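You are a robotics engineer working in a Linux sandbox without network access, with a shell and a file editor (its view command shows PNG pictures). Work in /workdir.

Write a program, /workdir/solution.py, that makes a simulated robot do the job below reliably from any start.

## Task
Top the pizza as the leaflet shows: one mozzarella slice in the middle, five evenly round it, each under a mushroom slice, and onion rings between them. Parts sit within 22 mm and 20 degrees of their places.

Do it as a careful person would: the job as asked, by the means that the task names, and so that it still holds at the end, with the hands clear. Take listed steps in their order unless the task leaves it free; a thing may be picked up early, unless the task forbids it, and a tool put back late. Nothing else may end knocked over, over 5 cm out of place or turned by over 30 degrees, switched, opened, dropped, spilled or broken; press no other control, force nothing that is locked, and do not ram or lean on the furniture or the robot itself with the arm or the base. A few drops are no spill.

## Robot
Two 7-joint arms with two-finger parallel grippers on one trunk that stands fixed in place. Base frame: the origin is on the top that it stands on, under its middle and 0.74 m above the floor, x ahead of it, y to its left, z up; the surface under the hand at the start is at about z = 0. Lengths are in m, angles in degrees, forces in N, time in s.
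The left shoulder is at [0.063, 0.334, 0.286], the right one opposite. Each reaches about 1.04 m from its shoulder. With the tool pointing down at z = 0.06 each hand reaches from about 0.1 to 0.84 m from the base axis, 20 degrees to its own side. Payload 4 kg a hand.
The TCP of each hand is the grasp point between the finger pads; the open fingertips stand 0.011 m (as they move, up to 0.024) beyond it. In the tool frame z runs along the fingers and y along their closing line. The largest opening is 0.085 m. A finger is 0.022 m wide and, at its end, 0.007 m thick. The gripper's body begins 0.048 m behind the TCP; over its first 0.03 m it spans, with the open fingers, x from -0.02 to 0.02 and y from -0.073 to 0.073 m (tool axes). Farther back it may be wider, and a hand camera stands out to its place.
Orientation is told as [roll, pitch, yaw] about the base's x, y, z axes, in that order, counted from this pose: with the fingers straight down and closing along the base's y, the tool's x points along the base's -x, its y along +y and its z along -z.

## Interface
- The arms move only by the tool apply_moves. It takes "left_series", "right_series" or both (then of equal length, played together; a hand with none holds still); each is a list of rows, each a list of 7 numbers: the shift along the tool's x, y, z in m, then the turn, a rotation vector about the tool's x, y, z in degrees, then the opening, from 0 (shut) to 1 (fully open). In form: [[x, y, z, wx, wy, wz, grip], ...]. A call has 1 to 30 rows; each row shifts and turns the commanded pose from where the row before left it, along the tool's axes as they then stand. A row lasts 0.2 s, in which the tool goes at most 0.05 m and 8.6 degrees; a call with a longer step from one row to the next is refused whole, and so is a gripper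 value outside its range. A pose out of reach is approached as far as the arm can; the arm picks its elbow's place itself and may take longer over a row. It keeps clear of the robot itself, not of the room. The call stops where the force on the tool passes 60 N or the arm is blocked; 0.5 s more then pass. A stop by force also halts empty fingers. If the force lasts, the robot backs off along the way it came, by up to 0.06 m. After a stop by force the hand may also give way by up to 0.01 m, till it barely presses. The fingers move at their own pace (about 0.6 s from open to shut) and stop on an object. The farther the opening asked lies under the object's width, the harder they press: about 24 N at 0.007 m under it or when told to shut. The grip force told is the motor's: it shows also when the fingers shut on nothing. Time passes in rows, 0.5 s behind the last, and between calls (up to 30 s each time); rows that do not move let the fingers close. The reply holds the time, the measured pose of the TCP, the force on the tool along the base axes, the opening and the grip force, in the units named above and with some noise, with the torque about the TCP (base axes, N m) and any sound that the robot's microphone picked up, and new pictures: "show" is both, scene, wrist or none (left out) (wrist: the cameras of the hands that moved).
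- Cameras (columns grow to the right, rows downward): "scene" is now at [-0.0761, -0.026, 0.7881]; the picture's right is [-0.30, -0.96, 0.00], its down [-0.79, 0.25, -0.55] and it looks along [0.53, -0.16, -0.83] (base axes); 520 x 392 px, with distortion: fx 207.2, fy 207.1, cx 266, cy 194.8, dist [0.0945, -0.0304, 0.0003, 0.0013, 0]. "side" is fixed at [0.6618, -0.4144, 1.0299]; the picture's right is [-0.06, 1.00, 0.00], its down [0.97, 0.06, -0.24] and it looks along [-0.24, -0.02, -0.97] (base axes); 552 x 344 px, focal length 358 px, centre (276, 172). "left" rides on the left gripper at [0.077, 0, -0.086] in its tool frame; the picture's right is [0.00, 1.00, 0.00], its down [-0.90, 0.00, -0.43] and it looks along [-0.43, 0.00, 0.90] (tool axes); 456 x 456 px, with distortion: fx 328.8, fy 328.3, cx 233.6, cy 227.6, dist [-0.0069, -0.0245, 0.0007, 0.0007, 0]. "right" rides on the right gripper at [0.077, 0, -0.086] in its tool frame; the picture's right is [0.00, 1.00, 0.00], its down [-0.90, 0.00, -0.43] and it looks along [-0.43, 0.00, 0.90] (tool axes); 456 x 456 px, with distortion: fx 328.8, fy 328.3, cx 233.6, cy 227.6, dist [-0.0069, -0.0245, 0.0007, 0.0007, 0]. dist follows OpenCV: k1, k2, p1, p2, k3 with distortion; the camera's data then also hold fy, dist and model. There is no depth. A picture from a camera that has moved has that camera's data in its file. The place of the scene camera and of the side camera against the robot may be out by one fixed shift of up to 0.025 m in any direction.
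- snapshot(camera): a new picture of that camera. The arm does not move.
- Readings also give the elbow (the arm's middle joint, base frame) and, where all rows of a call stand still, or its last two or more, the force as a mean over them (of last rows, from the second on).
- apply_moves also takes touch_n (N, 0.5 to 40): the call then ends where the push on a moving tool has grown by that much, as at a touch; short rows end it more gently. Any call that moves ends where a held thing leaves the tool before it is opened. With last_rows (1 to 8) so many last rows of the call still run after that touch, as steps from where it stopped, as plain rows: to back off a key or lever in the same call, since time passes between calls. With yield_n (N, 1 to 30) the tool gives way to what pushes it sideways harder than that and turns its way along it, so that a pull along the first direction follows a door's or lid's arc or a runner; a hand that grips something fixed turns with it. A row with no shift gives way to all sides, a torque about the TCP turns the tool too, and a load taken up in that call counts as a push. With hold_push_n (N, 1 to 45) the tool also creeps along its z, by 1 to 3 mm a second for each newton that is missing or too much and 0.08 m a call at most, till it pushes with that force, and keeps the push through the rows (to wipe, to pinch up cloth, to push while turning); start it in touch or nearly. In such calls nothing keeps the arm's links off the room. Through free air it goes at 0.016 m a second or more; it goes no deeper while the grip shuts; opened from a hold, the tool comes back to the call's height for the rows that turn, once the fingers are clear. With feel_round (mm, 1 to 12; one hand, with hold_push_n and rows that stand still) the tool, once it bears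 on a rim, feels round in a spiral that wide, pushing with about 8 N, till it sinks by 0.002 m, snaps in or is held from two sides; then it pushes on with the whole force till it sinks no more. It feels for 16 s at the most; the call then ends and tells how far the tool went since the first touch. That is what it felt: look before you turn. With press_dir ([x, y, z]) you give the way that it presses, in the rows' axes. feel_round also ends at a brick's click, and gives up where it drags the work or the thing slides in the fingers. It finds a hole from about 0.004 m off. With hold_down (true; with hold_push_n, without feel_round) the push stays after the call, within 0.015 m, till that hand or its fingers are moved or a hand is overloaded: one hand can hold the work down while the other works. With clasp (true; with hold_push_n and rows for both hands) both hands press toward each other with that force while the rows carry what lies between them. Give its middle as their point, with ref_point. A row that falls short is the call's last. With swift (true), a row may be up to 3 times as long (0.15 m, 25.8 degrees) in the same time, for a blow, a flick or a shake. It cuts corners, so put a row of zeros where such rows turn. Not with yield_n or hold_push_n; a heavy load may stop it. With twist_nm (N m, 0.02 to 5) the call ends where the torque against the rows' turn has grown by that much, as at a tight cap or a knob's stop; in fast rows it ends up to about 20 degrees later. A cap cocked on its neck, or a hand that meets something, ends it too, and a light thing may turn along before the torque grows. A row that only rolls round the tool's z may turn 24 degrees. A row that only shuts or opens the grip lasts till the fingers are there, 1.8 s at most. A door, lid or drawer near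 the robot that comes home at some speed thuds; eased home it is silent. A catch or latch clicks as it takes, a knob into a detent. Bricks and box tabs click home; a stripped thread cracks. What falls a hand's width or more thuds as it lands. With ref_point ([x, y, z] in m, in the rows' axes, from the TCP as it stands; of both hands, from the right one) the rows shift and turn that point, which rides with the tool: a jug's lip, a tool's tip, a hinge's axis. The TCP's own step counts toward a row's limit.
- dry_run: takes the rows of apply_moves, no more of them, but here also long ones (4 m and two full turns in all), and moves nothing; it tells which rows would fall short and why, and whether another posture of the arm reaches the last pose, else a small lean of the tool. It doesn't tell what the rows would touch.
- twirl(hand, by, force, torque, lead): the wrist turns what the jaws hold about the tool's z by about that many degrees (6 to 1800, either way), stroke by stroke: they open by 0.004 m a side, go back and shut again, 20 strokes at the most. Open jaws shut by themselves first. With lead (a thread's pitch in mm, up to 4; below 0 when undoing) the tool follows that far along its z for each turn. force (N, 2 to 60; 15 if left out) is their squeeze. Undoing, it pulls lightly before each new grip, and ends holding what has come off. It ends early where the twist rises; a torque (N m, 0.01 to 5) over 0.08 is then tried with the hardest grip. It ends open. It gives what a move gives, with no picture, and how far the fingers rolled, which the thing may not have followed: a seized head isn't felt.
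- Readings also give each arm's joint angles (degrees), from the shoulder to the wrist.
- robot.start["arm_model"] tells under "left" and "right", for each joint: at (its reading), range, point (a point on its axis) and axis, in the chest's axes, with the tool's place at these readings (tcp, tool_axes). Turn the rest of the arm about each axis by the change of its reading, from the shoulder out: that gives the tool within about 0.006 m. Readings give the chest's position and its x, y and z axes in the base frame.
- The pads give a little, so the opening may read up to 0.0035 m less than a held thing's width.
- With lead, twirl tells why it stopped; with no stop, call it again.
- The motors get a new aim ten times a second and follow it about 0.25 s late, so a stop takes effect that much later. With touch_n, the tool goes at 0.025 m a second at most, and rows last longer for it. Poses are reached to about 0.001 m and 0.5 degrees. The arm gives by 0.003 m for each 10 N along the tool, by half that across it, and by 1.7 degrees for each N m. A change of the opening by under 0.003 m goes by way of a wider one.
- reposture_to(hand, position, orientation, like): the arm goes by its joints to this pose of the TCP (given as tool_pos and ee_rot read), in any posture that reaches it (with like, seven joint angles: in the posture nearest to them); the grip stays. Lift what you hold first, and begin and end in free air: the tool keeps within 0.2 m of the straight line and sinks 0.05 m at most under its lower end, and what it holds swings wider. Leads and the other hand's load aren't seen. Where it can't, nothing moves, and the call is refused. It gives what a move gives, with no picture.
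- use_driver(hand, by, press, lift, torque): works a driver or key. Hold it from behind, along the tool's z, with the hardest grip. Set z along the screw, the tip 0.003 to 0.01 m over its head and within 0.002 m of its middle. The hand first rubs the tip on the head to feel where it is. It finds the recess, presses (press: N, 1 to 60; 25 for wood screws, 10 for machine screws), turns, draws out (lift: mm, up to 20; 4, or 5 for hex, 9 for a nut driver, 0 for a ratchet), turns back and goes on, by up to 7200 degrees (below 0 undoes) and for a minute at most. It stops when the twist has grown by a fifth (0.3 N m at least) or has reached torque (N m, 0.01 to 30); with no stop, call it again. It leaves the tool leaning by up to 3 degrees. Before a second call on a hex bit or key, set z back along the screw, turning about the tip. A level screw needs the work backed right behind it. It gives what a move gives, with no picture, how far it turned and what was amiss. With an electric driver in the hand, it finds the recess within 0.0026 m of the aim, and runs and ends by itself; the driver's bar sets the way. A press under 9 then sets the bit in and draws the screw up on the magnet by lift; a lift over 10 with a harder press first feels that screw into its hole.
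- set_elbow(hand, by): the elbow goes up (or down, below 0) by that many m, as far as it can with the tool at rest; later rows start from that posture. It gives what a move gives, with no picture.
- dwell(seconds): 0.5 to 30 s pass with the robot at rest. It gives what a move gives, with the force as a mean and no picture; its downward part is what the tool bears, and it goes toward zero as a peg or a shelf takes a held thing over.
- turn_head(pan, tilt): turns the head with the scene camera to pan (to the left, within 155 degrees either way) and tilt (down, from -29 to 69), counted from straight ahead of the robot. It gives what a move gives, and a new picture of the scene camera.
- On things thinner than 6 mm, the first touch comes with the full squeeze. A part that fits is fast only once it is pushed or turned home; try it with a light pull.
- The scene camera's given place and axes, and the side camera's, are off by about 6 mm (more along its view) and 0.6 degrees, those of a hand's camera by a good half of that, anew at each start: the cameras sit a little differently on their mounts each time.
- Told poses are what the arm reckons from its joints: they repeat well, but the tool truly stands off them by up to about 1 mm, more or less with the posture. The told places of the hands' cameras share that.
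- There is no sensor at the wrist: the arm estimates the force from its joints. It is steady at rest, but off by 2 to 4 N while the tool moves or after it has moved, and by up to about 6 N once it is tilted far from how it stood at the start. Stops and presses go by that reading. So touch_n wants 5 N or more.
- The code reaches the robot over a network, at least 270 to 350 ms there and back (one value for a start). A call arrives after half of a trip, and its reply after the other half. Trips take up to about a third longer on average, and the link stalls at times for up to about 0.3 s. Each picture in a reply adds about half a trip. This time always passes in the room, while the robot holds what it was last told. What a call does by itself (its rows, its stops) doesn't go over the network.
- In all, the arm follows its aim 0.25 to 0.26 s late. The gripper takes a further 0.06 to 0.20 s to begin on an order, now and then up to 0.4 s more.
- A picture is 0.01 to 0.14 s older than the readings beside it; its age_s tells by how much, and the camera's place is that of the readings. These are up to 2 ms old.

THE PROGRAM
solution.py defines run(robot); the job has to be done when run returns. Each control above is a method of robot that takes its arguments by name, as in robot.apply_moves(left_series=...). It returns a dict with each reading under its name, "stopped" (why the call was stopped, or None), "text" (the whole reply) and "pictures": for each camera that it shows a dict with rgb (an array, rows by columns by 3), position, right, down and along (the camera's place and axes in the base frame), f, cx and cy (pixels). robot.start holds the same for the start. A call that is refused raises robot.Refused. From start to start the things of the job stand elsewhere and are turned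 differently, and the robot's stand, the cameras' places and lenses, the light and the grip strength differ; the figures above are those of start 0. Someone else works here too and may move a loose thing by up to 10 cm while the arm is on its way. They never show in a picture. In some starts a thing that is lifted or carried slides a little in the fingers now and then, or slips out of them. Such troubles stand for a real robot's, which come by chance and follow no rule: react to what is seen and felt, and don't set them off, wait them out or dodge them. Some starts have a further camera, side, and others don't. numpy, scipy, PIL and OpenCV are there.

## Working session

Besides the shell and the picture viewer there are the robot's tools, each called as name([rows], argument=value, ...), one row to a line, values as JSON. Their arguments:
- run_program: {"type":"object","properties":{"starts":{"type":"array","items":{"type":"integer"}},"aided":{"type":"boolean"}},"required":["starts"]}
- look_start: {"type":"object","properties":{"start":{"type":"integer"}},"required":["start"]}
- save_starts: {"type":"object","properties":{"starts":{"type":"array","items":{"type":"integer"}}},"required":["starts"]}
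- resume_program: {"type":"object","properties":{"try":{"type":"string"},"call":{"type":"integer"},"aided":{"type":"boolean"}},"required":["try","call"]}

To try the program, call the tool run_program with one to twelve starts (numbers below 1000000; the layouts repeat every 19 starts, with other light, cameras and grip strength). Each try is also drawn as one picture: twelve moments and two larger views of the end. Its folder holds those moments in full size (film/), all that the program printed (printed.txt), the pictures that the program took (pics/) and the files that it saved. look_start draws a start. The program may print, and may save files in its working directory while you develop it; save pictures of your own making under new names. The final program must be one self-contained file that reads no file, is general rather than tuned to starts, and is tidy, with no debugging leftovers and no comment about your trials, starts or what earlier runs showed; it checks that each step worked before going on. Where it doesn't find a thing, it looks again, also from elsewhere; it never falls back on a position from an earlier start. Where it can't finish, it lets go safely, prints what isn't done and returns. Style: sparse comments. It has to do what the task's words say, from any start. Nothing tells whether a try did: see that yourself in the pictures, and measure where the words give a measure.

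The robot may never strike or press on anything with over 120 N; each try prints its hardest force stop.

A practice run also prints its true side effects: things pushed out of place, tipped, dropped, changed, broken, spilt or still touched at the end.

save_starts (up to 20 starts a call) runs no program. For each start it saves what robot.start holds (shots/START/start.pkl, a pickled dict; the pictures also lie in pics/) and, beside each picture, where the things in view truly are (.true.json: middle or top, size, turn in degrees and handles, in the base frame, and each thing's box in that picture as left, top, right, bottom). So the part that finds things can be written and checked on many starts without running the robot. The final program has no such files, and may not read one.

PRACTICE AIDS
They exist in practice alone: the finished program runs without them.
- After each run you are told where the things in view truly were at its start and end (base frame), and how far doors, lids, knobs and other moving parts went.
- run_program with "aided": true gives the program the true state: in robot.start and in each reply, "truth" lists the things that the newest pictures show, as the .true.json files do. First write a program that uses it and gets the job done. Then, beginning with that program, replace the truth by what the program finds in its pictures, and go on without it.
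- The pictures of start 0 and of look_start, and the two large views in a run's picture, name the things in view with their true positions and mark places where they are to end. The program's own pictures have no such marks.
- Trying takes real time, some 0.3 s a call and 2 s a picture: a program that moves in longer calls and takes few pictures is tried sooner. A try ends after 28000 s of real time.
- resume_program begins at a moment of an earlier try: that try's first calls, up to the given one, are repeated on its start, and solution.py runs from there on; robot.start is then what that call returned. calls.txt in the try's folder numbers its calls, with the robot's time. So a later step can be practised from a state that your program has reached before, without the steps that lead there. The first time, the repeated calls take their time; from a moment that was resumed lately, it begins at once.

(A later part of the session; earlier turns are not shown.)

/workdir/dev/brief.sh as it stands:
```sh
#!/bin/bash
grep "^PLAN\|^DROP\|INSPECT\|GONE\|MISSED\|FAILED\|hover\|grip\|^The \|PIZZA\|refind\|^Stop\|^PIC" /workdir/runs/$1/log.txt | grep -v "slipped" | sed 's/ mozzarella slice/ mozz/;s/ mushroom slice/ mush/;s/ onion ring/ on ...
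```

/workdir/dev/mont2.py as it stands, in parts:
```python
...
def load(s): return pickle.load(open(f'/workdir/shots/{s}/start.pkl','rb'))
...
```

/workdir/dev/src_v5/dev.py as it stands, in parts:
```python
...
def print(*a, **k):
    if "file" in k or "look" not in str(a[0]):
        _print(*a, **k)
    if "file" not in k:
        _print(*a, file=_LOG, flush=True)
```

```bash
cd /workdir && dev/brief.sh 033_start118 | cut -c1-170 | head -120; grep -n "grip\|   set" runs/033_start118/log.txt | tr '\n' ' '
```

```text
6: PLAN right mozz [ 244. -107. 22.] tilt 0 angle 240 slot 1 0 twist 4 2 lean 0.0 0.0 cost 0.0
7:  hover [-1.3 -0.6 -0. ] -24.1 score 0.03
7: The mozz was not found as expected; looking again.
9: INSPECT mozz [ 244. -107. 22.] [(303, -39, 24, 2, 0.96), (178, -49, 24, 1, 0.95), (256, -79, 23, 1, 0.95), (184, -173, 24, 2, 0.95)]
9:  GONE [ 244. -107. 22.]
9: PLAN right mozz [256. -79. 22.] tilt 0 angle 240 slot 1 0 twist 1 2 lean 0.0 0.0 cost 0.0
10:  hover [-0.7 0. 0.1] 7.4 score 0.94
10:  grip 0.0532 17.4
12: PLAN right mozz [178. -48. 22.] tilt 0 angle 285 slot 2 0 twist -26 41 lean 0.0 0.0 cost 0.8
13:  hover [-0.8 0.5 0.1] -4.5 score 0.94
13:  grip 0.0532 18.3
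15: PLAN right mozz [238. 19. 22.] tilt 0 angle 210 slot 2 144 twist 36 -29 lean 0.0 0.0 cost 0.9
16:  hover [-0.9 -0.1 0.1] -5.4 score 0.94
16:  grip 0.0532 14.7
18: PLAN right mozz [303. -39. 22.] tilt 0 angle 165 slot 2 288 twist 74 -67 lean 0.0 0.0 cost 1.9
19:  hover [-0. 0. 0.1] -7.9 score 0.94
19:  grip 0.0528 15.5
21: PLAN right mozz [ 118. -116. 22.] tilt 0 angle 90 slot 2 216 twist -3 -137 lean 3.8 3.7 cost 3.5
22:  hover [-0.9 -0.1 0.1] -5.6 score 0.94
22:  grip 0.0532 16.0
24: PLAN right mozz [ 184. -174. 22.] tilt 0 angle 0 slot 2 72 twist -2 110 lean 7.8 7.7 cost 4.3
25:  hover [-0.6 0.2 0. ] -7.0 score 0.94
25:  grip 0.0532 17.8
28: PLAN right mush [ 589. -471. 21.] tilt 0 angle 90 slot 3 144 twist -13 -5 lean 0.0 0.0 cost 0.1
29:  hover [0. 0.7 0.1] 0.4 score 0.92
29:  grip 0.042 9.1
31: PLAN right mush [ 539. -523. 21.] tilt 0 angle 270 slot 3 288 twist -27 -34 lean 0.0 0.0 cost 0.2
32:  hover [-0.1 1.4 0. ] -0.0 score 0.93
32:  grip 0.0416 11.3
34: PLAN right mush [ 587. -570. 21.] tilt 0 angle 270 slot 3 0 twist 44 27 lean 0.0 0.0 cost 0.3
35:  hover [-0.9 -0.1 0. ] -1.2 score 0.92
35:  grip 0.0385 34.8
35: The mush could not be gripped; looking again.
37: INSPECT mush [ 586. -570. 21.] [(491, -474, 22, 5, 0.89), (587, -570, 24, 17, 0.75)]
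37: PLAN right mush [ 587. -570. 24.] tilt 17 angle 180 slot 3 0 twist -47 -63 lean 17.1 0.0 cost 6.3
38:  hover [ 0. 1. -0.] 0.5 score 0.93
38:  grip 0.036 12.2
40:  MISSED mush [ 471. -195. 29.]
42: INSPECT mush [ 471. -195. 29.] [(487, -283, 29, 4, 0.85), (472, -195, 27, 16, 0.58), (474, -278, 27, 32, 0.55), (478, -208, 23, 23, 0.47)]
42:  GONE [ 471. -195. 29.]
44: INSPECT mush [ 471. -195. 29.] [(487, -283, 30, 3, 0.86), (472, -194, 32, 16, 0.66), (474, -278, 27, 31, 0.56), (482, -270, 13, 23, 0.55), (477, -208, 26, 19, 0.49), 
46: INSPECT mush [ 401. -125. 29.] [(471, -193, 31, 9, 0.72), (467, -206, 24, 17, 0.56), (485, -191, 9, 44, 0.52), (462, -187, 25, 59, 0.5)]
46: PLAN right mush [ 491. -474. 21.] tilt 0 angle 90 slot 3 216 twist 83 79 lean 0.0 0.0 cost 0.6
47:  hover [-0.2 0. 0.1] 0.3 score 0.92
47:  grip 0.0416 11.0
49:  MISSED mush [ 470. -193. 31.]
51: INSPECT mush [ 470. -193. 31.] [(486, -283, 29, 4, 0.84), (473, -278, 26, 33, 0.59), (472, -194, 30, 17, 0.58), (477, -209, 25, 24, 0.5), (485, -148, 14, 3, 0.5), (48
51:  GONE [ 470. -193. 31.]
53: INSPECT mush [ 470. -193. 31.] [(487, -283, 30, 4, 0.87), (472, -194, 29, 20, 0.74), (475, -278, 28, 20, 0.53), (466, -185, 14, 32, 0.52), (474, -211, 8, 33, 0.51)]
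55: INSPECT mush [ 408. -307. 29.] [(486, -283, 29, 3, 0.91), (344, -260, 29, 3, 0.9), (406, -322, 29, 2, 0.85), (408, -310, 26, 19, 0.62), (356, -259, 26, 29, 0.55), (33
55:  GONE [ 408. -307. 29.]
55: PLAN right mush [ 472. -194. 29.] tilt 20 angle 180 slot 3 0 twist -64 -64 lean 20.4 0.0 cost 14.7
56:  hover [-0.8 1.4 0. ] 0.7 score 0.91
56:  grip 0.0357 8.7
58:  MISSED mush [ 471. -195. 29.]
60: INSPECT mush [ 471. -195. 29.] [(487, -283, 29, 3, 0.85), (488, -194, 25, 37, 0.62), (471, -196, 28, 17, 0.59), (473, -278, 27, 32, 0.54), (478, -254, 44, 24, 0.48)]
60:  GONE [ 471. -195. 29.]
62: INSPECT mush [ 471. -195. 29.] [(487, -283, 30, 4, 0.85), (470, -196, 31, 17, 0.68), (488, -195, 27, 33, 0.6), (474, -278, 27, 32, 0.54), (481, -271, 12, 24, 0.53), (
62: PLAN right mush [ 470. -196. 31.] tilt 17 angle 180 slot 3 0 twist -64 -63 lean 16.8 0.0 cost 6.4
63:  hover [-1.9 0.4 0. ] 8.7 score 0.22
63: The mush was not found as expected; looking again.
65: INSPECT mush [ 470. -196. 31.] [(487, -283, 28, 4, 0.85), (489, -198, 24, 35, 0.6), (471, -197, 27, 15, 0.58), (473, -278, 27, 33, 0.55), (479, -254, 44, 25, 0.46), (
65:  GONE [ 470. -196. 31.]
67: INSPECT mush [ 470. -196. 31.] [(486, -283, 30, 4, 0.85), (470, -196, 31, 16, 0.66), (488, -195, 27, 34, 0.61), (474, -278, 27, 30, 0.55), (483, -271, 10, 24, 0.53), 
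69: INSPECT mush [ 399. -126. 31.] [(470, -196, 30, 10, 0.6), (485, -190, 30, 40, 0.57), (477, -187, 25, 28, 0.49)]
71: INSPECT mush [ 541. -267. 31.] [(487, -283, 29, 8, 0.84), (471, -196, 28, 8, 0.79), (486, -200, 20, 9, 0.56), (477, -186, 25, 26, 0.55), (477, -279, 25, 9, 0.53), (53
71: PLAN right mush [ 542. -423. 21.] tilt 0 angle 90 slot 3 72 twist -84 -88 lean 0.0 0.0 cost 0.7
72:  hover [0.7 0.8 0. ] 0.1 score 0.92
72:  grip 0.0416 11.7
74:  MISSED mush [ 470. -196. 28.]
76: INSPECT mush [ 470. -196. 28.] [(487, -283, 29, 4, 0.87), (384, -182, 29, 4, 0.85), (471, -196, 30, 16, 0.65), (488, -199, 28, 30, 0.56), (388, -193, 23, 24, 0.55), (
76:  GONE [ 470. -196. 28.]
78: INSPECT mush [ 470. -196. 28.] [(385, -183, 29, 5, 0.87), (487, -283, 29, 5, 0.83), (471, -197, 29, 16, 0.63), (488, -195, 26, 35, 0.61), (388, -193, 24, 19, 0.56), (
80: INSPECT mush [ 400. -126. 28.] [(385, -182, 30, 8, 0.83), (470, -195, 31, 10, 0.55), (389, -192, 26, 18, 0.5), (476, -187, 26, 27, 0.49)]
82: INSPECT mush [ 541. -267. 28.] [(487, -283, 29, 8, 0.85), (471, -196, 28, 8, 0.8), (488, -199, 24, 30, 0.61), (479, -211, 22, 21, 0.54), (477, -278, 26, 9, 0.53), (53
82: PLAN right onio [ 593. -372. 22.] tilt 0 angle 120 slot 4 180 twist -27 -48 lean 0.0 0.0 cost 2.0
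83:  hover [-0.9 0.4 0. ] -6.7 score 0.95
83:  grip 0.0392 25.0
85: PLAN right onio [ 641. -420. 22.] tilt 0 angle 165 slot 4 36 twist -24 -35 lean 0.0 0.0 cost 1.9
86:  hover [-0. 0.9 0. ] -6.9 score 0.95
86:  grip 0.0385 20.9
88: PLAN right onio [ 692. -370. 22.] tilt 0 angle 180 slot 4 108 twist 22 38 lean 0.0 0.0 cost 2.6
89:  hover [-0.3 0.6 0. ] 9.6 score 0.93
89:  grip 0.0395 25.3
91:  MISSED mush [ 471. -196. 28.]
93: INSPECT mush [ 471. -196. 28.] [(487, -283, 29, 5, 0.86), (385, -183, 29, 5, 0.85), (471, -196, 30, 16, 0.65), (388, -194, 23, 22, 0.59), (473, -278, 27, 32, 0.55), (
93:  GONE [ 471. -196. 28.]
95: INSPECT mush [ 471. -196. 28.] [(487, -283, 30, 3, 0.86), (385, -183, 29, 8, 0.83), (471, -196, 31, 17, 0.66), (488, -195, 27, 34, 0.61), (474, -278, 27, 33, 0.54), (
97: INSPECT mush [ 400. -125. 28.] [(385, -182, 29, 8, 0.84), (470, -196, 29, 11, 0.63), (388, -194, 23, 22, 0.52), (335, -204, 19, 13, 0.5), (477, -187, 25, 26, 0.48), (
99: INSPECT mush [ 542. -266. 28.] [(487, -283, 29, 7, 0.84), (470, -196, 28, 7, 0.8), (488, -198, 24, 27, 0.61), (474, -185, 24, 27, 0.56), (477, -278, 25, 10, 0.55), (4
99: PLAN right onio [ 689. -469. 22.] tilt 0 angle 195 slot 4 252 twist 25 27 lean 0.0 0.0 cost 3.0
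100:  hover [-0. 0.8 0. ] -6.0 score 0.94
100:  grip 0.0399 26.6
102:  MISSED mush [ 470. -196. 28.]
104: INSPECT mush [ 470. -196. 28.] [(385, -183, 29, 6, 0.85), (487, -283, 29, 7, 0.84), (471, -197, 30, 16, 0.7), (387, -194, 23, 22, 0.58), (488, -198, 25, 28, 0.53), (
104:  GONE [ 470. -196. 28.]
106: INSPECT mush [ 470. -196. 28.] [(486, -283, 29, 4, 0.86), (384, -183, 29, 7, 0.85), (470, -196, 31, 16, 0.66), (488, -195, 26, 35, 0.61), (388, -194, 25, 23, 0.58), 
108: INSPECT mush [ 399. -125. 28.] [(384, -182, 29, 15, 0.79), (470, -196, 30, 10, 0.72), (387, -192, 25, 13, 0.59), (468, -207, 25, 26, 0.58), (380, -170, 13, 29, 0.57)
108: PLAN right onio [ 644. -321. 22.] tilt 0 angle 90 slot 4 324 twist -90 -78 lean 0.0 0.0 cost 10.2
109:  hover [0.4 0.8 0. ] 7.6 score 0.95
109:  grip 0.0399 26.3
111:  MISSED mush [ 470. -197. 30.]
113: INSPECT mush [ 470. -197. 30.] [(385, -182, 28, 4, 0.85), (487, -283, 28, 7, 0.83), (471, -196, 30, 16, 0.69), (387, -193, 22, 23, 0.59), (488, -199, 28, 31, 0.55), 
113:  GONE [ 470. -197. 30.]
115: INSPECT mush [ 470. -197. 30.] [(384, -183, 29, 6, 0.85), (486, -283, 29, 5, 0.83), (471, -197, 30, 16, 0.64), (488, -196, 27, 35, 0.61), (389, -194, 25, 23, 0.58), 
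117: INSPECT mush [ 399. -126. 30.] [(384, -182, 28, 16, 0.8), (470, -196, 30, 10, 0.74), (388, -192, 24, 13, 0.58), (468, -207, 25, 26, 0.57), (484, -201, 25, 17, 0.54),
117: The pizza is topped.
70:   grip 0.0532 17.4 76:   set 0.0532 17.5 91:   grip 0.0532 18.3 97:   set 0.0532 17.9 112:   grip 0.0532 14.7 118:   set 0.0532 14.7 133:   grip 0.0528 15.5 139:   set 0.0528 15.2 154:   grip 0.0532 16.0 161:   set 0.0532 15.9 177:   grip 0.0532 17.8 183:   set 0.0532 18.4 204:   grip 0.042 9.1 210:   set 0.042 9.1 225:   grip 0.0416 11.3 231:   set 0.0416 10.7 246:   grip 0.0385 34.8 247:The mushroom slice could not be gripped; looking again. 266:   grip 0.036 12.2 272:   set 0.036 11.5 317:   grip 0.0416 11.0 323:   set 0.0416 11.0 368:   grip 0.0357 8.7 374:   set 0.0357 8.7 453:   grip 0.0416 11.7 459:   set 0.0416 11.6 512:   grip 0.0392 25.0 518:   set 0.0392 25.1 533:   grip 0.0385 20.9 539:   set 0.0385 20.8 554:   grip 0.0395 25.3 560:   set 0.0395 25.4 613:   grip 0.0399 26.6 619:   set 0.0399 25.9 665:   grip 0.0399 26.3 671:   set 0.0399 26.7 
```

```bash
cd /workdir && ls runs | tr '\n' ' '; ls dev; for r in runs/0[0-2]*; do if grep -q "SWEEP" $r/log.txt 2>/dev/null; then echo "== $r"; grep "SWEEP" $r/log.txt | cut -c1-330; fi; done
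```

```text
002_start6 003_start6 004_start6 005_start6 006_start0 007_start0 007_start5 008_start11 008_start3 008_start5 009_start6 010_start6 011_start13 011_start6 012_start0 012_start1 012_start2 012_start3 012_start4 012_start5 012_start7 012_start8 013_start1 013_start10 013_start3 013_start8 014_start12 014_start9 015_start14 015_start15 016_start16 017_start14 017_start17 017_start18 017_start19 017_start20 017_start22 018_start20 018_start23 018_start32 019_start23 020_start23 021_start23 022_start12 022_start23 022_start9 023_start23 024_start23 024_start9 025_start23 026_start15 026_start18 026_start23 026_start9 027_start23 028_start23 029_start23 030_start21 030_start24 030_start25 030_start26 030_start27 030_start28 030_start29 030_start30 031_start100 031_start101 031_start102 031_start103 031_start104 031_start105 031_start106 031_start107 031_start108 031_start109 032_start110 032_start111 032_start112 032_start113 032_start114 032_start115 032_start116 032_start117 032_start118 033_start118 brief.sh
check.py
drops.py
ed.py
end031.txt
final_v1.py
geo.py
inhand.py
lastsheet.py
leaf.py
lib0.py
load.py
m.jpg
m.png
m0.jpg
m12.jpg
m16.jpg
m4.jpg
m8.jpg
measure.py
mont.py
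mont2.py
sheet.py
show_strays.py
src_v2b
src_v3
src_v4
src_v5
t1.py
t2.py
t3.py
test_calib.py
test_cheese.py
test_hover.py
test_parts.py
test_plan.py
test_scene.py
test_settle.py
test_strays.py
v2_dev.py
== runs/026_start15
SWEEP 72:42.0/9/1.4 70:42.0/8/1.5 68:42.0/8/1.5 67:41.6/10/2.0 66:42.0/8/1.4 65:42.0/8/1.4 64:42.0/7/1.4 63:41.6/9/1.9 62:42.0/9/1.4 61:42.0/8/1.5 60.5:42.0/7/1.4 60:42.0/8/1.5 59.5:42.0/10/1.8 59:42.0/8/1.2 58.5:42.0/8/1.4 58:41.6/10/1.2 57.5:42.0/8/1.4 57:42.0/8/1.2 56.5:42.0/8/1.3 56:41.6/10/1.7 55:42.0/8/1.3 54:42.0/9/1.2 53
SWEEP 48:42.0/8/1.5 48.5:41.6/11/1.2 49:42.0/9/1.2 49.5:42.0/8/1.2 50:42.0/8/1.3 50.5:42.0/7/1.2 51:42.0/8/1.3 51.5:42.0/8/1.2 52:42.0/8/1.2 52.5:42.0/8/1.2 53:42.0/8/1.5 53.5:42.0/7/1.4 54:41.6/10/2.0 55:42.0/8/1.4 56:42.0/8/1.3 57:42.0/8/1.2 58:42.0/8/1.2
SWEEP 72:42.0/8/1.4 70:42.0/8/1.4 68:42.0/8/1.5 67:41.6/10/1.9 66:42.0/8/1.5 65:42.0/8/1.4 64:42.0/8/1.6 63:41.6/10/1.7 62:42.0/8/1.5 61:42.0/8/1.2 60.5:42.0/8/1.5 60:41.6/10/1.7 59.5:42.0/8/1.3 59:42.0/8/1.4 58.5:41.6/10/1.5 58:42.0/8/1.4 57.5:42.0/8/1.5 57:42.0/8/1.6 56.5:41.6/10/1.8 56:42.0/9/1.4 55:42.0/8/1.3 54:42.0/8/1.3 5
SWEEP 48:42.0/8/1.3 48.5:41.6/10/1.4 49:42.0/8/1.4 49.5:42.0/8/1.3 50:42.0/8/1.3 50.5:41.6/10/1.4 51:42.0/9/1.5 51.5:42.0/8/1.4 52:42.0/7/1.4 52.5:41.6/9/1.9 53:42.0/9/1.3 53.5:42.0/8/1.2 54:41.6/10/1.5 55:42.0/8/1.4 56:42.0/8/1.4 57:42.0/8/1.2 58:41.6/10/1.9
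SWEEP 72:42.0/8/1.4 70:42.0/8/1.8 68:42.0/8/1.5 67:41.6/10/2.0 66:42.0/9/1.5 65:42.0/8/1.5 64:42.0/8/1.5 63:41.6/10/1.7 62:42.0/8/1.4 61:42.0/8/1.3 60.5:41.6/10/2.0 60:42.0/8/1.3 59.5:42.0/8/1.2 59:41.6/10/1.9 58.5:42.0/9/1.4 58:42.0/8/1.2 57.5:42.0/10/2.0 57:42.0/9/1.5 56.5:42.0/8/1.2 56:41.6/10/2.0 55:42.0/9/1.4 54:42.0/8/1.2 
== runs/026_start18
SWEEP 72:42.0/9/1.9 70:42.0/9/2.1 68:42.0/9/1.9 67:42.0/9/1.9 66:42.0/9/1.9 65:42.0/9/1.7 64:42.0/9/1.8 63:42.0/10/2.2 62:42.0/9/1.7 61:42.0/9/1.9 60.5:42.0/9/1.9 60:42.0/9/1.9 59.5:42.0/9/2.0 59:42.0/9/1.9 58.5:42.0/9/2.0 58:42.0/9/1.4 57.5:42.0/10/1.2 57:42.0/9/1.4 56.5:42.0/9/1.4 56:42.0/9/1.4 55:42.0/9/1.9 54:42.0/9/1.4 53:4
SWEEP 48:42.0/9/1.7 48.5:42.0/9/1.2 49:42.0/9/1.7 49.5:42.0/9/1.9 50:42.0/9/1.3 50.5:42.0/9/1.2 51:42.0/9/1.9 51.5:42.0/10/1.2 52:42.0/8/1.4 52.5:42.0/9/1.2 53:42.0/9/1.7 53.5:42.0/9/1.9 54:42.0/9/1.9 55:42.0/9/1.2 56:42.0/8/1.9 57:42.0/9/2.0 58:42.0/9/1.7
SWEEP 72:42.0/9/2.0 70:42.0/10/1.9 68:42.0/9/1.9 67:42.0/9/1.9 66:42.0/10/1.7 65:42.0/8/1.9 64:42.0/10/1.9 63:42.0/9/1.9 62:42.0/9/1.9 61:42.0/9/1.9 60.5:42.0/9/2.0 60:42.0/9/1.9 59.5:42.0/9/2.3 59:42.0/9/1.4 58.5:42.0/9/1.8 58:42.0/9/2.1 57.5:42.0/10/1.9 57:42.0/9/1.9 56.5:42.0/10/1.8 56:42.0/9/1.7 55:42.0/9/1.2 54:42.0/10/1.7 
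SWEEP 48:42.0/10/1.4 48.5:42.0/9/1.2 49:42.0/9/1.9 49.5:42.0/9/1.9 50:42.0/9/1.4 50.5:42.0/9/1.9 51:42.0/9/1.9 51.5:42.0/10/1.7 52:42.0/10/1.7 52.5:42.0/9/1.2 53:42.0/9/1.9 53.5:42.0/9/1.8 54:42.0/9/1.7 55:42.0/9/1.4 56:42.0/9/1.9 57:42.0/8/1.9 58:42.0/9/2.0
SWEEP 72:42.0/9/1.9 70:42.0/9/1.9 68:42.0/9/1.9 67:42.0/9/1.4 66:42.0/9/1.9 65:42.0/8/2.0 64:42.0/8/1.9 63:42.0/9/1.9 62:42.0/9/1.9 61:42.0/9/1.9 60.5:42.0/8/1.8 60:42.0/9/1.9 59.5:42.0/9/1.4 59:42.0/9/1.9 58.5:42.0/9/1.9 58:42.0/9/1.9 57.5:42.0/9/1.8 57:42.0/9/1.3 56.5:42.0/9/1.7 56:42.0/9/1.8 55:42.0/9/1.9 54:42.0/9/1.4 53:42.
== runs/026_start23
SWEEP 72:41.6/10/2.1 70:41.6/10/1.8 68:41.6/10/2.0 67:41.6/10/1.9 66:41.6/10/1.9 65:41.6/10/2.0 64:41.6/10/2.3 63:41.6/11/1.9 62:41.6/10/2.0 61:41.6/10/2.0 60.5:41.6/10/1.9 60:41.6/10/2.0 59.5:41.6/9/2.0 59:41.6/11/1.7 58.5:41.6/10/1.9 58:41.6/10/1.9 57.5:41.6/11/1.5 57:41.6/10/1.7 56.5:41.6/10/1.9 56:41.6/10/2.0 55:41.6/11/1.8 
SWEEP 72:41.6/10/1.9 70:41.6/10/2.1 68:41.6/11/2.0 67:41.6/10/2.1 66:41.6/11/2.0 65:41.6/10/1.9 64:41.6/10/2.0 63:41.6/10/2.0 62:41.6/11/1.4 61:41.6/10/2.0 60.5:41.6/10/1.8 60:41.6/10/1.9 59.5:41.6/10/2.0 59:41.6/10/1.9 58.5:41.6/10/2.0 58:41.6/10/1.9 57.5:41.6/11/1.8 57:41.6/10/1.9 56.5:41.6/11/1.9 56:41.6/10/2.0 55:41.6/10/1.6
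SWEEP 48:39.7/1/1.3
SWEEP 72:39.7/1/1.5
== runs/026_start9
SWEEP 72:42.0/9/1.4 70:42.0/9/1.5 68:42.0/8/1.4 67:42.0/8/1.4 66:42.0/9/1.5 65:42.0/8/1.5 64:42.0/9/1.5 63:42.0/8/1.4 62:42.0/9/1.3 61:42.0/8/1.4 60.5:42.0/8/1.3 60:42.0/8/1.5 59.5:42.0/8/1.5 59:42.0/8/1.5 58.5:42.0/8/1.4 58:42.0/8/1.6 57.5:42.0/8/1.5 57:42.0/9/1.4 56.5:42.0/8/1.5 56:42.0/8/1.3 55:42.0/9/1.5 54:42.0/8/1.4 53:42.
SWEEP 48:42.0/8/1.4 48.5:42.0/9/1.3 49:42.0/9/1.3 49.5:42.0/9/1.5 50:42.0/8/1.5 50.5:42.0/8/1.3 51:42.0/8/1.4 51.5:42.0/8/1.5 52:42.0/8/1.3 52.5:42.0/8/1.4 53:42.0/8/1.3 53.5:42.0/8/1.5 54:42.0/9/1.3 55:42.0/8/1.5 56:42.0/9/1.5 57:42.0/9/1.5 58:42.0/8/1.4
SWEEP 72:42.0/9/2.1 70:42.0/8/1.4 68:42.0/8/1.4 67:42.0/8/1.5 66:42.0/8/1.5 65:42.0/8/1.4 64:42.0/8/1.5 63:42.0/8/1.5 62:41.7/11/1.5 61:42.0/10/1.5 60.5:42.0/9/1.2 60:42.0/9/1.4 59.5:42.0/8/1.3 59:42.0/8/1.8 58.5:42.0/8/1.5 58:42.0/9/1.5 57.5:42.0/9/1.3 57:42.0/8/1.2 56.5:42.0/8/1.2 56:42.0/8/1.5 55:42.0/8/1.3 54:42.0/8/1.5 53:4
SWEEP 48:42.0/8/1.2 48.5:42.0/8/1.3 49:42.0/8/1.3 49.5:42.0/8/1.5 50:42.0/9/1.3 50.5:42.0/8/1.4 51:42.0/8/1.3 51.5:42.0/9/1.3 52:42.0/8/1.3 52.5:42.0/9/1.3 53:42.0/8/1.3 53.5:42.0/8/1.6 54:42.0/8/1.5 55:42.0/9/1.5 56:42.0/8/1.6 57:42.0/9/1.5 58:42.0/8/1.6
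SWEEP 72:42.0/8/1.5 70:42.0/8/1.4 68:42.0/9/1.4 67:42.0/8/1.5 66:42.0/9/1.3 65:42.0/9/1.5 64:42.0/9/1.5 63:42.0/8/1.4 62:42.0/8/1.5 61:42.0/8/1.4 60.5:42.0/9/1.5 60:42.0/9/1.5 59.5:42.0/9/1.5 59:42.0/8/1.5 58.5:42.0/8/1.5 58:42.0/8/1.4 57.5:42.0/9/1.3 57:42.0/9/1.7 56.5:42.0/8/1.5 56:42.0/8/1.5 55:42.0/8/1.3 54:42.0/8/1.3 53:42.
== runs/028_start23
SWEEP 64 None n 2 41.6/7 40.6/15
SWEEP 59 None n 7 41.6/9 . . . 41.3/10 . 40.6/12
SWEEP 54 64 n 80 41.6/10 . . . 41.9/10 . . . . . . . . . . . . . . . . . . . . . . . . . . . . . . . . . . . . . . . . . . . . . . . . . . . . . . . . . . . . . . . . . . . . . . . . . . .
SWEEP 50 54 n 7 41.6/10 . . . . . 39.7/0
SWEEP 54 59 n 80 41.6/10 . . . . . . . . . . . . . . . . . . . . . . . . . . . . . . . . . . . . . . . . . . . . . . . . . . . . . . . . . . . . . . . . . . . . . . . . . . . . . . .
== runs/029_start23
SWEEP 52.6 59.6 n 60 41.6/10 . . . . . . . . . . . . . . . . . . . . . . . . . . . . . . . . . . . . . . . . . . . . . . . . . . . . . . . . . . .
SWEEP 56.6 63.6 n 60 41.6/11 . . . . . . . . . . . . . . . . . . . . . . . . . . . . . . . . . . . . . . . . . . . . . . . . . . . . . . . . . . .
SWEEP 52.6 58.6 n 60 41.6/11 . . . . . 41.6/9 . . . 41.6/8 . 41.3/12 41.6/9 41.3/10 41.6/8 41.6/8 41.6/8 41.6/7 41.6/8 41.6/8 41.6/8 41.6/7 41.6/7 41.6/8 41.6/8 41.6/8 41.6/8 41.6/7 41.6/8 41.6/8 41.6/7 41.6/7 41.6/8 41.6/7 41.6/7 41.6/7 41.6/7 41.6/8 41.6/7 41.6/8 41.6/8 41.6/7 41.6/8 41.6/8 41.6/7 41.6/8 41.6/8 41.6/7 41.6/8 4
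SWEEP 54.6 61.6 n 60 41.6/10 . . . . . . . . . . . . . . . . . . . . . . . . . . . . . . . . . . . . . . . . . . . . . . . . . . . . . . . . . . .
SWEEP 56.6 62.6 n 37 41.6/12 41.6/9 . 41.6/10 41.6/9 41.6/9 41.6/9 . 41.6/9 41.6/8 41.6/10 41.3/13 41.6/9 41.6/8 41.6/10 41.6/9 41.6/8 . 41.3/13 41.6/9 . 41.6/8 41.3/10 41.6/9 41.6/9 41.6/9 41.6/10 41.6/9 41.6/8 41.6/7 41.6/8 41.6/7 41.6/8 41.6/7 41.3/10 41.3/11 40.6/13
```

```bash
cd /workdir && sed -n 236,250p runs/033_start118/log.txt | cut -c1-250; python3 - <<'E'
import pickle,glob
f=sorted(glob.glob('/workdir/shots/*/start.pkl'))[0]
d=pickle.load(open(f,'rb')); print(f,list(d.keys())); print(d['text'][:3000])
E
```

```text
   mozzarella slice [(472, -196, 20, -52, 0.95), (384, -183, 20, -44, 0.94), (415, -250, 20, -45, 0.94), (485, -282, 20, -47, 0.93), (407, -322, 20, -45, 0.92), (344, -260, 20, -45, 0.88)]
   mushroom slice [(487, -283, 29, -117, 0.88), (344, -260, 29, 99, 0.87)]
   onion ring []
dry run: every row is in reach
PLAN right mushroom slice [ 587. -570.   21.] tilt 0 angle 270 slot 3 0 twist 44 27 lean 0.0 0.0 cost 0.3
dry run: every row is in reach
right at [ 587. -570.   54.] tw 44 miss [ 0.2  0.5 -1. ] 0.5 q [-21  51   7  75  -7  54  50] sw 5 t 288.6 
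PIC 35
   hover [-0.9 -0.1  0. ] -1.2 score 0.92
right at [ 586. -570.   36.] tw 43 miss [ 0.4  0.3 -0.1] 0.2 q [-21  52   7  77  -7  51  49] sw 5 t 291.4 
   grip 0.0385 34.8
The mushroom slice could not be gripped; looking again.
right at [ 586. -570.   54.] tw 43 miss [0.4 0.2 0.8] 0.3 q [-21  51   8  76  -7  53  49] sw 5 t 296.7 
dry run: every row is in reach
right at [ 586. -570.  190.] tw 43 miss [ 0.5  0.3 -0.9] 0.5 q [-20  42   8  67  -5  72  47] sw 5 t 299.2 
/workdir/shots/0/start.pkl ['stopped', 'text', 'clock', 'left_tool_pos', 'left_ee_rot', 'left_force', 'left_ft_torque', 'left_width', 'left_gripper_force', 'left_joint angles', 'left_elbow', 'right_tool_pos', 'right_ee_rot', 'right_force', 'right_ft_torque', 'right_width', 'right_gripper_force', 'right_joint angles', 'right_elbow', 'chest position', 'chest axes', 'head pan, tilt', 'pictures', 'arm_model']
clock: 0.0
left_tool_pos: [0.5406, -0.0532, 0.3]
left_ee_rot: [-0.1, -0.1, -0.1]
left_force: [0.0, 0.0, 0.0]
left_ft_torque: [0.0, 0.0, 0.0]
left_width: 0.0851
left_gripper_force: 0.1
left_joint angles: [37.9, 45.8, -1.6, 38.7, 1.1, 95.4, 141.2]
left_elbow: [0.3011, 0.1487, 0.579]
right_tool_pos: [0.4462, -0.5397, 0.3076]
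right_ee_rot: [0.0, 0.0, 0.0]
right_force: [0.0, 0.0, 0.0]
right_ft_torque: [0.0, 0.0, 0.0]
right_width: 0.0851
right_gripper_force: 0.0
right_joint angles: [-3.2, 20.1, 36.5, 85.1, -12.0, 78.8, -139.6]
right_elbow: [0.207, -0.345, 0.6799]
chest position: [-0.0001, -0.0001, 0.2857]
chest axes: [[1.0, 0.0, 0.0], [0.0, 1.0, 0.0], [0.0, 0.0, 1.0]]
head pan, tilt: [-17.2, 56.3]
```

```bash
cd /workdir && for r in runs/019* runs/020* runs/021* runs/022* runs/023* runs/024* runs/025* runs/027*; do echo "== $r"; grep -v "^right at\|^left at\|^PIC\|^dry run\|^   moz\|^   mush\|^   onion\|^elbow\|^calib\|^pizza\|hover\|in hand\|sauce" $r/log.txt 2>/dev/null | cut -c1-300 | head -14; done | head -150
```

```text
== runs/019_start23
== runs/020_start23
== runs/021_start23
== runs/022_start12
[(42.3, 6.0, 1.5), (42.9, 4.6, 1.4000000000000057)]
[(42.0, 7.4, 1.2000000000000028), (42.3, 7.1, 1.4000000000000057), (42.3, 7.1, 1.5), (42.3, 6.7, 1.5), (42.3, 6.9, 1.200000000000017), (42.3, 7.0, 1.3000000000000114), (42.3, 7.1, 1.3000000000000114), (42.3, 6.1, 1.5), (42.3, 6.8, 1.5), (42.3, 6.3, 1.4000000000000057), (42.3, 7.0, 1.3000000000000114
[(42.0, 9.2, 2.0), (42.0, 9.0, 1.3999999999999773), (42.0, 8.6, 1.2999999999999545), (42.0, 9.0, 1.3999999999999773), (42.0, 9.0, 1.3000000000000114), (42.0, 9.4, 1.5), (42.0, 8.3, 1.3999999999999773), (42.0, 9.1, 1.3000000000000114), (42.0, 8.9, 1.5), (42.0, 9.0, 1.5), (42.0, 8.6, 1.400000000000034
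[(41.7, 10.9, 1.5), (41.7, 11.1, 1.5), (41.7, 10.9, 1.900000000000034), (41.7, 11.2, 1.6999999999999886), (41.7, 11.7, 1.3000000000000114), (41.7, 11.3, 2.0), (41.7, 10.9, 1.3000000000000114), (41.7, 10.4, 1.8000000000000114), (41.7, 11.3, 1.5), (41.7, 10.5, 2.0), (41.7, 10.6, 1.1999999999999886), (
[(42.3, 6.3, 2.0), (42.3, 6.4, 1.400000000000091), (42.3, 6.1, 1.3999999999999773), (42.3, 6.6, 1.1999999999999318), (42.3, 5.5, 1.5), (42.9, 5.2, 1.3999999999999773)]
== runs/022_start23
[(41.6, 10.5, 1.9000000000000057), (41.6, 10.4, 1.8000000000000114), (41.6, 11.2, 2.0), (41.6, 10.5, 1.9000000000000057), (41.6, 10.8, 2.0), (41.6, 10.5, 2.200000000000003), (41.6, 10.2, 2.0), (41.6, 10.7, 2.0), (41.6, 10.2, 2.0), (41.6, 10.4, 2.0), (41.6, 10.2, 2.1000000000000085), (41.6, 10.6, 2.0
[(40.599999999999994, 12.4, 2.0), (40.599999999999994, 12.7, 2.0), (40.599999999999994, 10.8, 2.0), (40.599999999999994, 10.5, 2.0), (40.599999999999994, 8.9, 1.900000000000034), (40.599999999999994, 9.7, 2.1000000000000227), (40.300000000000004, 10.2, 1.8000000000000114), (40.300000000000004, 12.2,
[(40.0, 14.3, 2.0), (39.699999999999996, 10.1, 2.1000000000000227), (39.699999999999996, 10.5, 2.0), (39.699999999999996, 9.3, 2.0), (39.699999999999996, 11.6, 2.1999999999999886), (39.699999999999996, 8.8, 1.8999999999999773), (39.699999999999996, 10.6, 2.1000000000000227), (39.699999999999996, 10.
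[(38.4, 9.3, 2.2000000000000455), (38.4, 10.3, 2.2000000000000455), (38.4, 9.7, 2.0), (38.699999999999996, 8.0, 1.3999999999999773), (38.4, 10.1, 2.1000000000000227), (38.4, 9.0, 2.2000000000000455), (38.699999999999996, 9.6, 2.300000000000068), (38.4, 9.7, 2.0), (38.4, 9.1, 2.2000000000000455), (38
[(41.6, 11.5, 1.5), (41.9, 9.2, 1.8999999999999773), (41.6, 9.8, 1.900000000000091), (41.6, 10.4, 1.8999999999999773), (41.6, 10.3, 2.0), (41.6, 11.4, 2.0), (41.6, 10.2, 1.599999999999909), (41.6, 9.2, 2.0), (41.6, 7.6, 2.2000000000000455), (41.6, 9.2, 2.0), (41.6, 7.7, 1.8999999999999773), (41.6, 8
== runs/022_start9
[(42.0, 10.0, 1.5999999999999943), (42.0, 8.8, 1.9000000000000057), (42.0, 8.6, 1.5), (42.0, 8.6, 1.5), (42.0, 9.0, 1.5999999999999943), (42.0, 8.5, 1.4000000000000057), (42.0, 8.7, 1.6000000000000085), (42.0, 8.1, 1.5999999999999943), (42.0, 9.1, 1.2999999999999972), (42.0, 8.4, 1.5), (42.0, 8.3, 1
[(41.7, 11.8, 2.0), (40.800000000000004, 12.5, 1.5)]
[(39.6, 12.1, 2.1999999999999886), (39.9, 9.9, 1.5000000000000284), (39.9, 11.0, 1.5), (39.9, 11.6, 2.0), (39.9, 11.2, 2.1000000000000227), (39.9, 11.5, 2.0), (39.9, 11.1, 2.1000000000000227), (39.9, 11.6, 2.0), (39.9, 11.3, 2.0), (39.9, 12.1, 2.0), (39.9, 11.4, 2.1000000000000227), (39.9, 11.5, 1.8
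[(39.6, 16.3, 2.3000000000000114), (39.6, 13.2, 2.1000000000000227), (39.300000000000004, 13.9, 1.599999999999966), (39.300000000000004, 14.5, 2.099999999999966), (39.300000000000004, 15.0, 2.0), (39.300000000000004, 14.6, 2.1999999999999886), (39.300000000000004, 14.7, 1.8000000000000114), (39.3000
[(42.0, 7.8, 1.3999999999999773), (42.0, 8.6, 1.3999999999999773), (42.0, 7.8, 1.3999999999999773), (42.0, 8.4, 1.3000000000000682), (42.0, 8.0, 1.400000000000091), (41.7, 10.9, 1.5), (42.0, 9.0, 1.5), (42.0, 8.7, 1.5), (42.0, 8.5, 1.5), (42.0, 8.3, 1.3999999999999773), (42.0, 8.2, 1.5), (42.0, 8.4,
== runs/023_start23
== runs/024_start23
[(40.599999999999994, 3.3, 2.5), (40.0, 0.0, 2.6000000000000085)]
[(41.300000000000004, 8.8, 2.299999999999997), (40.599999999999994, 9.6, 2.0), (40.599999999999994, 10.6, 2.0), (40.599999999999994, 10.1, 2.0999999999999943), (40.599999999999994, 9.0, 2.0), (40.599999999999994, 10.4, 2.0), (40.599999999999994, 9.2, 2.200000000000017), (40.599999999999994, 9.6, 1.3
[(38.1, 29.3, 1.5), (39.699999999999996, 0.0, 1.4000000000000057)]
[(40.599999999999994, 8.5, 2.0), (40.599999999999994, 9.7, 2.0), (38.699999999999996, 30.4, 1.5)]
[(41.9, 8.9, 2.0), (42.2, 7.1, 2.3000000000000114), (40.300000000000004, 0.4, 3.0)]
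== runs/024_start9
[(42.0, 9.0, 1.8999999999999915), (42.0, 8.4, 1.5), (42.0, 8.8, 1.5), (42.0, 8.5, 1.5), (42.0, 7.9, 1.4000000000000057), (42.0, 8.5, 1.5), (42.0, 8.0, 1.6000000000000085), (42.0, 8.2, 1.4000000000000057), (42.0, 8.5, 1.4000000000000057), (42.0, 7.9, 1.5999999999999943), (42.0, 8.3, 1.299999999999983
[(41.7, 10.7, 1.400000000000034), (41.7, 11.4, 2.099999999999966), (41.7, 11.8, 1.8000000000000114), (41.7, 11.2, 2.2000000000000455), (41.7, 11.4, 2.0), (41.7, 11.6, 1.5), (41.7, 11.2, 2.0), (41.7, 11.6, 1.3999999999999773), (41.7, 11.4, 1.900000000000034), (41.7, 11.7, 2.1000000000000227), (41.7, 
[(39.9, 0.0, 4.0), (39.9, 0.0, 1.3999999999999773)]
[(41.7, 11.6, 1.5), (41.7, 11.6, 2.0), (41.7, 11.2, 2.0), (41.7, 11.6, 2.0), (41.7, 11.3, 1.5), (41.7, 11.7, 2.1000000000000227), (41.7, 11.4, 1.2999999999999545), (41.7, 11.6, 2.0), (41.7, 11.9, 2.1000000000000227), (41.7, 11.8, 1.8999999999999773), (41.7, 10.9, 1.5), (41.7, 11.1, 1.899999999999977
[(42.0, 7.9, 1.2999999999999545), (42.0, 7.5, 1.400000000000091), (41.7, 9.4, 1.5), (42.3, 7.0, 1.6000000000001364), (42.0, 7.2, 1.5), (42.0, 8.2, 1.7999999999999545), (42.0, 7.4, 2.0), (41.7, 8.2, 1.5), (42.0, 6.2, 1.5), (41.099999999999994, 15.6, 1.400000000000091)]
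== runs/025_start23
== runs/027_start23
```

```bash
cd /workdir && for r in runs/002* runs/003* runs/004* runs/005* runs/006*; do echo "== $r"; ls $r | tr '\n' ' '; head -c 2500 $r/printed.txt; done | cut -c1-260 | head -120
```

```text
== runs/002_start6
pics == runs/003_start6
calls.txt film film.png pics pics.pkl printed.txt solution.py  5.8 [0.4995, 0.0299, 0.2997] [0.0, -34.8, 0.0] F [0.1, -1.1, -0.9] w 0.0853 gf 0.0 q [18.0, 33.1, -57.9, 89.8, 65.4, 70.8, 88.2]
 7.7 [0.5404, -0.0802, 0.2002] [0.0, -30.4, -0.1] F [-3.4, -1.2, -0.7] w 0.0853 gf 0.1 q [0.1, 36.3, -57.0, 105.2, 71.9, 54.2, 87.6]
 10.2 [0.5502, 0.0392, 0.2006] [0.1, -29.8, -0.1] F [-3.4, -0.7, -0.3] w 0.0853 gf 0.1 q [18.1, 44.7, -52.8, 87.2, 70.1, 64.2, 88.2]
 12.9 [0.5804, -0.0884, 0.3006] [0.1, -30.0, 0.0] F [-1.1, -0.9, -0.4] w 0.0853 gf 0.0 q [-5.5, 33.3, -63.4, 89.4, 59.6, 63.9, 108.4]
 16.1 [0.5498, 0.1396, 0.2001] [-0.3, -30.1, 0.1] F [-2.5, -0.6, 0.3] w 0.0853 gf 0.1 q [32.1, 52.8, -50.1, 68.7, 70.4, 72.3, 91.3]
 18.8 [0.4004, 0.0297, 0.2484] [0.1, 0.1, 0.3] F [0.1, -2.3, -0.3] w 0.0853 gf 0.1 q [12.1, 44.4, -68.4, 79.0, 40.8, 83.2, 101.5]
 20.5 [0.3995, 0.0298, 0.2504] [0.0, 19.9, -0.2] F [-0.5, -1.2, -1.2] w 0.0853 gf 0.0 q [12.7, 54.7, -69.0, 62.4, 31.0, 97.5, 110.0]
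 23.0 [0.3307, -0.2509, 0.1499] [0.2, 0.0, 0.1] F [0.0, -0.5, -1.7] w 0.0853 gf 0.0 q [-41.5, 37.9, -84.2, 127.4, 46.0, 57.9, 110.2]
clock: 23.0
left_tool_pos: [0.35, 0.3999, 0.2999]
left_ee_rot: [-0.2, 0.1, 0.2]
left_force: [-0.3, 0.5, 0.6]
left_ft_torque: [-0.07, 0.01, 0.07]
left_width: 0.0853
left_gripper_force: 0.0
left_joint angles: [-89.4, 15.6, -90.6, 106.5, 16.0, 74.3, 174.2]
left_elbow: [0.0491, 0.4369, 0.6932]
right_tool_pos: [0.3307, -0.2509, 0.1499]
right_ee_rot: [0.2, 0.0, 0.1]
right_force: [0.0, -0.5, -1.7]
right_ft_torque: [-0.02, 0.09, 0.07]
right_width: 0.0853
right_gripper_force: 0.0
right_joint angles: [-41.5, 37.9, -84.2, 127.4, 46.0, 57.9, 110.2]
right_elbow: [0.2421, -0.5059, 0.6218]
right joints allow a turn about the tool's z of: [340.0, -100.0]
chest position: [0.0001, 0.0002, 0.2859]
chest axes: [[1.0, -0.0001, 0.0], [0.0001, 1.0, 0.0], [0.0, 0.0, 1.0]]
head pan, tilt: [-3.0, 63.5]
{'stopped': None, 'text': 'right hand would fall short: row 1 (row 1: joint 4 at its end (1 is at the shoulder); short by 0.165 m and 0.0 degrees; no clear posture reaches the last pose from here)', 'right hand would fall short': 'row 1 (row 1: joint 4 at its 
{'stopped': None, 'text': 'every row is in reach', 'every row is in reach': '', 'pictures': {}}
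{'stopped': None, 'text': 'taken', 'taken': ''}
== runs/004_start6
calls.txt film film.png pics pics.pkl printed.txt solution.py STOP stopped in row 28 (right hand): the force on the tool changed by as much as was asked; the commanded pose now lies on the row's line, as far along as the tool got
touch 0.085 10.0 [0.4001, -0.4305, 0.0107] [0.0, 0.0, 0.0] F [-2.4, -0.8, 1.7] w 0.0853 gf 0.5 q [-54.6, 55.7, -58.1, 122.9, 71.4, 47.7, 129.0]
STOP stopped in row 20 (right hand): the force on the tool changed by as much as was asked; the commanded pose now lies on the row's line, as far along as the tool got
touch 0.065 18.4 [0.4004, -0.4298, 0.0175] [0.0, 0.0, 0.0] F [-1.8, -0.4, 1.0] w 0.0651 gf 0.1 q [-54.8, 54.8, -58.7, 122.7, 69.9, 48.0, 130.1]
STOP stopped in row 18 (right hand): the force on the tool changed by as much as was asked; the commanded pose now lies on the row's line, as far along as the tool got
touch 0.054 26.4 [0.4007, -0.4292, 0.02] [0.0, 0.0, 0.0] F [-0.7, -1.2, 0.6] w 0.0544 gf 0.1 q [-54.9, 54.3, -58.7, 122.7, 69.2, 47.9, 130.5]
STOP stopped in row 16 (right hand): the force on the tool changed by as much as was asked; the commanded pose now lies on the row's line, as far along as the tool got
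touch 0.040 34.2 [0.3998, -0.4297, 0.0224] [0.0, 0.0, -0.1] F [1.7, -1.9, -0.7] w 0.0403 gf 0.1 q [-55.0, 53.9, -58.8, 122.7, 68.7, 47.9, 130.9]
STOP stopped in row 14 (right hand): the force on the tool changed by as much as was asked; the commanded pose now lies on the row's line, as far along as the tool got
touch 0.020 41.6 [0.4001, -0.4299, 0.0239] [0.0, -0.1, -0.1] F [-1.2, -1.7, -0.4] w 0.0199 gf 0.0 q [-55.0, 53.6, -58.8, 122.6, 68.3, 47.8, 131.3]
down 50.7 [0.3458, 0.2639, 0.0346] [0.0, 0.1, -0.3] F [0.2, 1.0, -0.1] w 0.0725 gf 0.0 q [-2.6, 32.7, -20.3, 134.1, 36.2, 18.4, 130.8]
moz 0.058 52.1 0.0584 0.1 [0.2, 0.9, 0.0]
moz 0.057 53.6 0.0571 0.0 [0.3, 1.0, 0.0]
moz 0.056 55.1 0.0565 0.0 [0.2, 1.3, 0.0]
moz 0.055 56.6 0.0552 0.1 [0.3, 1.3, 0.1]
moz 0.054 58.1 0.0544 0.0 [0.5, 1.4, 0.1]
moz 0.053 59.6 0.0685 0.0 [0.5, 1.5, 0.4]
moz 0.052 61.1 0.0527 33.5 [0.3, 1.1, 0.4]
grip 62.1 [0.3456, 0.2638, 0.0347] [-0.1, 0.2, -0.2] F [0.3, 1.3, 0.4] w 0.0536 gf 4.1 q [-2.7, 32.7, -20.4, 134.1, 36.1, 18.4, 130.8]
lift 63.6 [0.3464, 0.2641, 0.0695] [-0.1, 0.1, -0.2] F [1.2, 1.3, -1.0] w 0.0536 gf 3.6 q [-9.5, 27.8, -28.8, 132.2, 30.3, 26.3, 136.0]
over 66.6 [0.4292, 0.0309, 0.069] [0.2, -0.2, 0.3] F [-0.2, 0.9, -0.1] w 0.0536 gf 3.8 q [21.6, 42.7, -27.5, 98.3, 26.4, 45.5, 117.9]
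set 68.5 [0.429, 0.0308, 0.0347] [0.1, -0.2, -0.1] F [0.9, 1.1, 0.2] w 0.0536 gf 3.7 q [22.7, 46.1, -25== runs/005_start6
calls.txt film film.png pics pics.pkl printed.txt solution.py a [43.5] dt 1.5 0.0441 1.0 None
   dwell 0.0441 1.8
   lift 0.0441 1.7 None
b [45.5, 44.5, 43.5] dt 4.7 0.0437 0.0 None
   dwell 0.0437 0.0
   lift 0.0437 0.0 None
c [49.9, 46.7, 43.5] dt 1.9 0.0437 0.1 None
   dwell 0.0437 0.1
   lift 0.0437 0.0 None
d [44.5, 44.0, 43.5] dt 9.2 0.0441 0.9 None
   dwell 0.0441 1.2
   lift 0.0441 1.2 None
e [47, 47] dt 1.8 0.0473 0.0 None
e [43.5] dt 1.5 0.0443 1.1 None
   dwell 0.0443 0.9
   lift 0.0443 1.0 None
o1 [0] dt 1.5 0.0384 35.8 None
   dwell 0.0384 35.8
   lift 0.0384 36.1 None
o2 [34] dt 1.6 0.0393 20.5 None
   dwell 0.0393 21.0
   lift 0.0393 20.5 None
m1 [0] dt 1.9 0.0527 35.7 None
   dwell 0.0527 35.8
   lift 0.0527 35.3 None
m2 [50] dt 1.5 0.0527 9.3 None
   dwell 0.0527 9.4
   lift 0.0527 9.6 None
== runs/006_start0
calls.txt film film.png pics pics.pkl printed.txt solution.py  6.2 [0.5683, -0.5593, 0.0364] [-0.1, 0.0, 66.9] F [0.3, 0.3, 0.6] w 0.056 gf 0.0 q [-18.0, 50.3, 11.4, 82.0, -11.8, 48.8, -79.9]
a 43.2 dt 1.7 w 0.0441 f 2.0   dwell 0.0441 1.6
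a 43.2 dt 1.3 w 0.0435 f 2.0   dwell 0.0435 1.6
a 43.2 dt 1.3 w 0.0420 f 17.6   dwell 0.0435 0.0
a 43.2 dt 1.3 w 0.0435 f 0.1   dwell 0.0435 0.0
a 43.2 dt 1.3 w 0.0435 f 0.1   dwell 0.0435 0.0
a 43.2 dt 1.3 w 0.0435 f 0.1   dwell 0.0435 0.0
 42.4 [0.6185, -0.6058, 0.0359] [0.0, 0.1, -45.8] F [-0.8, -0.2, 0.8] w 0.0564 gf 0.1 q [-7.0, 63.5, 45.5, 65.1, -43.7, 67.7, -174.4]
b 42.6 dt 1.4 w 0.0435 f 1.7   dwell 0.0435 2.3
b 42.6 dt 1.3 w 0.0435 f 2.2   dwell 0.0435 1.8
b 42.6 dt 1.3 w 0.0435 f 2.2   dwell 0.0435 2.6
b 42.6 dt 1.5 w 0.0435 f 2.6   dwell 0.0435 2.6
b 42.6 dt 1.3 w 0.0435 f 1.9   dwell 0.0435 2.0
b 42.6 dt 1.2 w 0.0435 f 2.6   dwell 0.0435 2.5
 78.2 [0.6672, -0.6525, 0.0358] [0.0, -0.1, 20.7] F [0.4, 0.6, 0.3] w 0.0564 gf 0.2 q [-18.3, 69.4, 33.2, 42.0, -32.2, 74.7, -118.7]
c 42.0 dt 1.5 w 0.0431 f 3.8   dwell 0.0431 3.7
c 42.0 dt 1.3 w 0.0431 f 2.9   dwell 0.0431 2.7
c 42.0 dt 1.3 w 0.0435 f 2.0   dwell 0.0435 2.4
c 42.0 dt 1.2 w 0.0435 f 2.6   dwell 0.0428 2.5
c 42.0 dt 1.3 w 0.0412 f 20.2   dwell 0.0431 1.0
c 42.0 dt 1.3 w 0.0428 f 1.2   dwell 0.0428 2.3
 114.5 [0.6183, -0.5082, 0.0363] [0.1, -0.1, 87.8] F [0.8, 0.1, 0.9] w 0.0568 gf 0.0 q [-7.3, 54.2, 20.6, 74.8, -20.6, 54.7, -60.2]
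d 41.0 dt 1.4 w 0.0428 f 4.1   dwell 0.0428 4.6
d 41.0 dt 1.5 w 0.0428 f 4.3   dwell 0.0428 4.8
d 41.0 dt 2.1 w 0.0428 f 4.8   dwell 0.0428 5.1
 138.3 [0.6675, -0.5537, 0.0359] [-0.3, 0.0, -24.7] F [0.0, 0.1, 0.2] w 0.0564 gf 0.0 q [-3.3, 65.8, 44.1, 57.4, -42.0, 70.5, -163.1]
e 39.0 dt 2.0 w 0.0420 f 8.5   dwell 0.042 7.9
e 39.0 dt 1.5 w 0.0420 f 7.7   dwell 0.042 7.8head: cannot open 'runs/002_start6/printed.txt' for reading: No such file or directory
```

```bash
cd /workdir && cat > solution.py <<'E'
import numpy as np
def run(robot):
    log=open('log.txt','w'); clock=[0.0]; sign=[1]
    def call(ws,move=False):
        rows=[]
        for w in ws:
            sign[0]*=-1
            rows.append([0.0006*sign[0]*move,0,0,0,0,0,w/85])
        r=robot.apply_moves(right_series=rows); return rd(r)
    def rd(r):
        dt=r['clock']-clock[0]; clock[0]=r['clock']
        return '%.1f/%.0f/%.1f'%(1000*r['right_width'],r['right_gripper_force'],dt)
    def show(name,out): print(name,' '.join(out),file=log,flush=True)
    N=20
    for move in (False,True):
        for w0 in (63,50):
            for wait in (0,1):
                out=[]
                for i in range(N):
                    call([w0])
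                    if wait: rd(robot.dwell(seconds=1.5))
                    out.append(call([39.5],move))
                show('move %d w0 %d wait %d:'%(move,w0,wait),out)
    for ws in ([63,39.5],[56,39.5],[50,39.5],[50,46,42.5,39.5]):
        for move in (False,True):
            out=[]
            for i in range(N):
                call([56]); rd(robot.dwell(seconds=1))
                out.append(call(ws,move))
            show('from 56 %s move %d:'%(ws,move),out)
E
```

```text
(no output)
```

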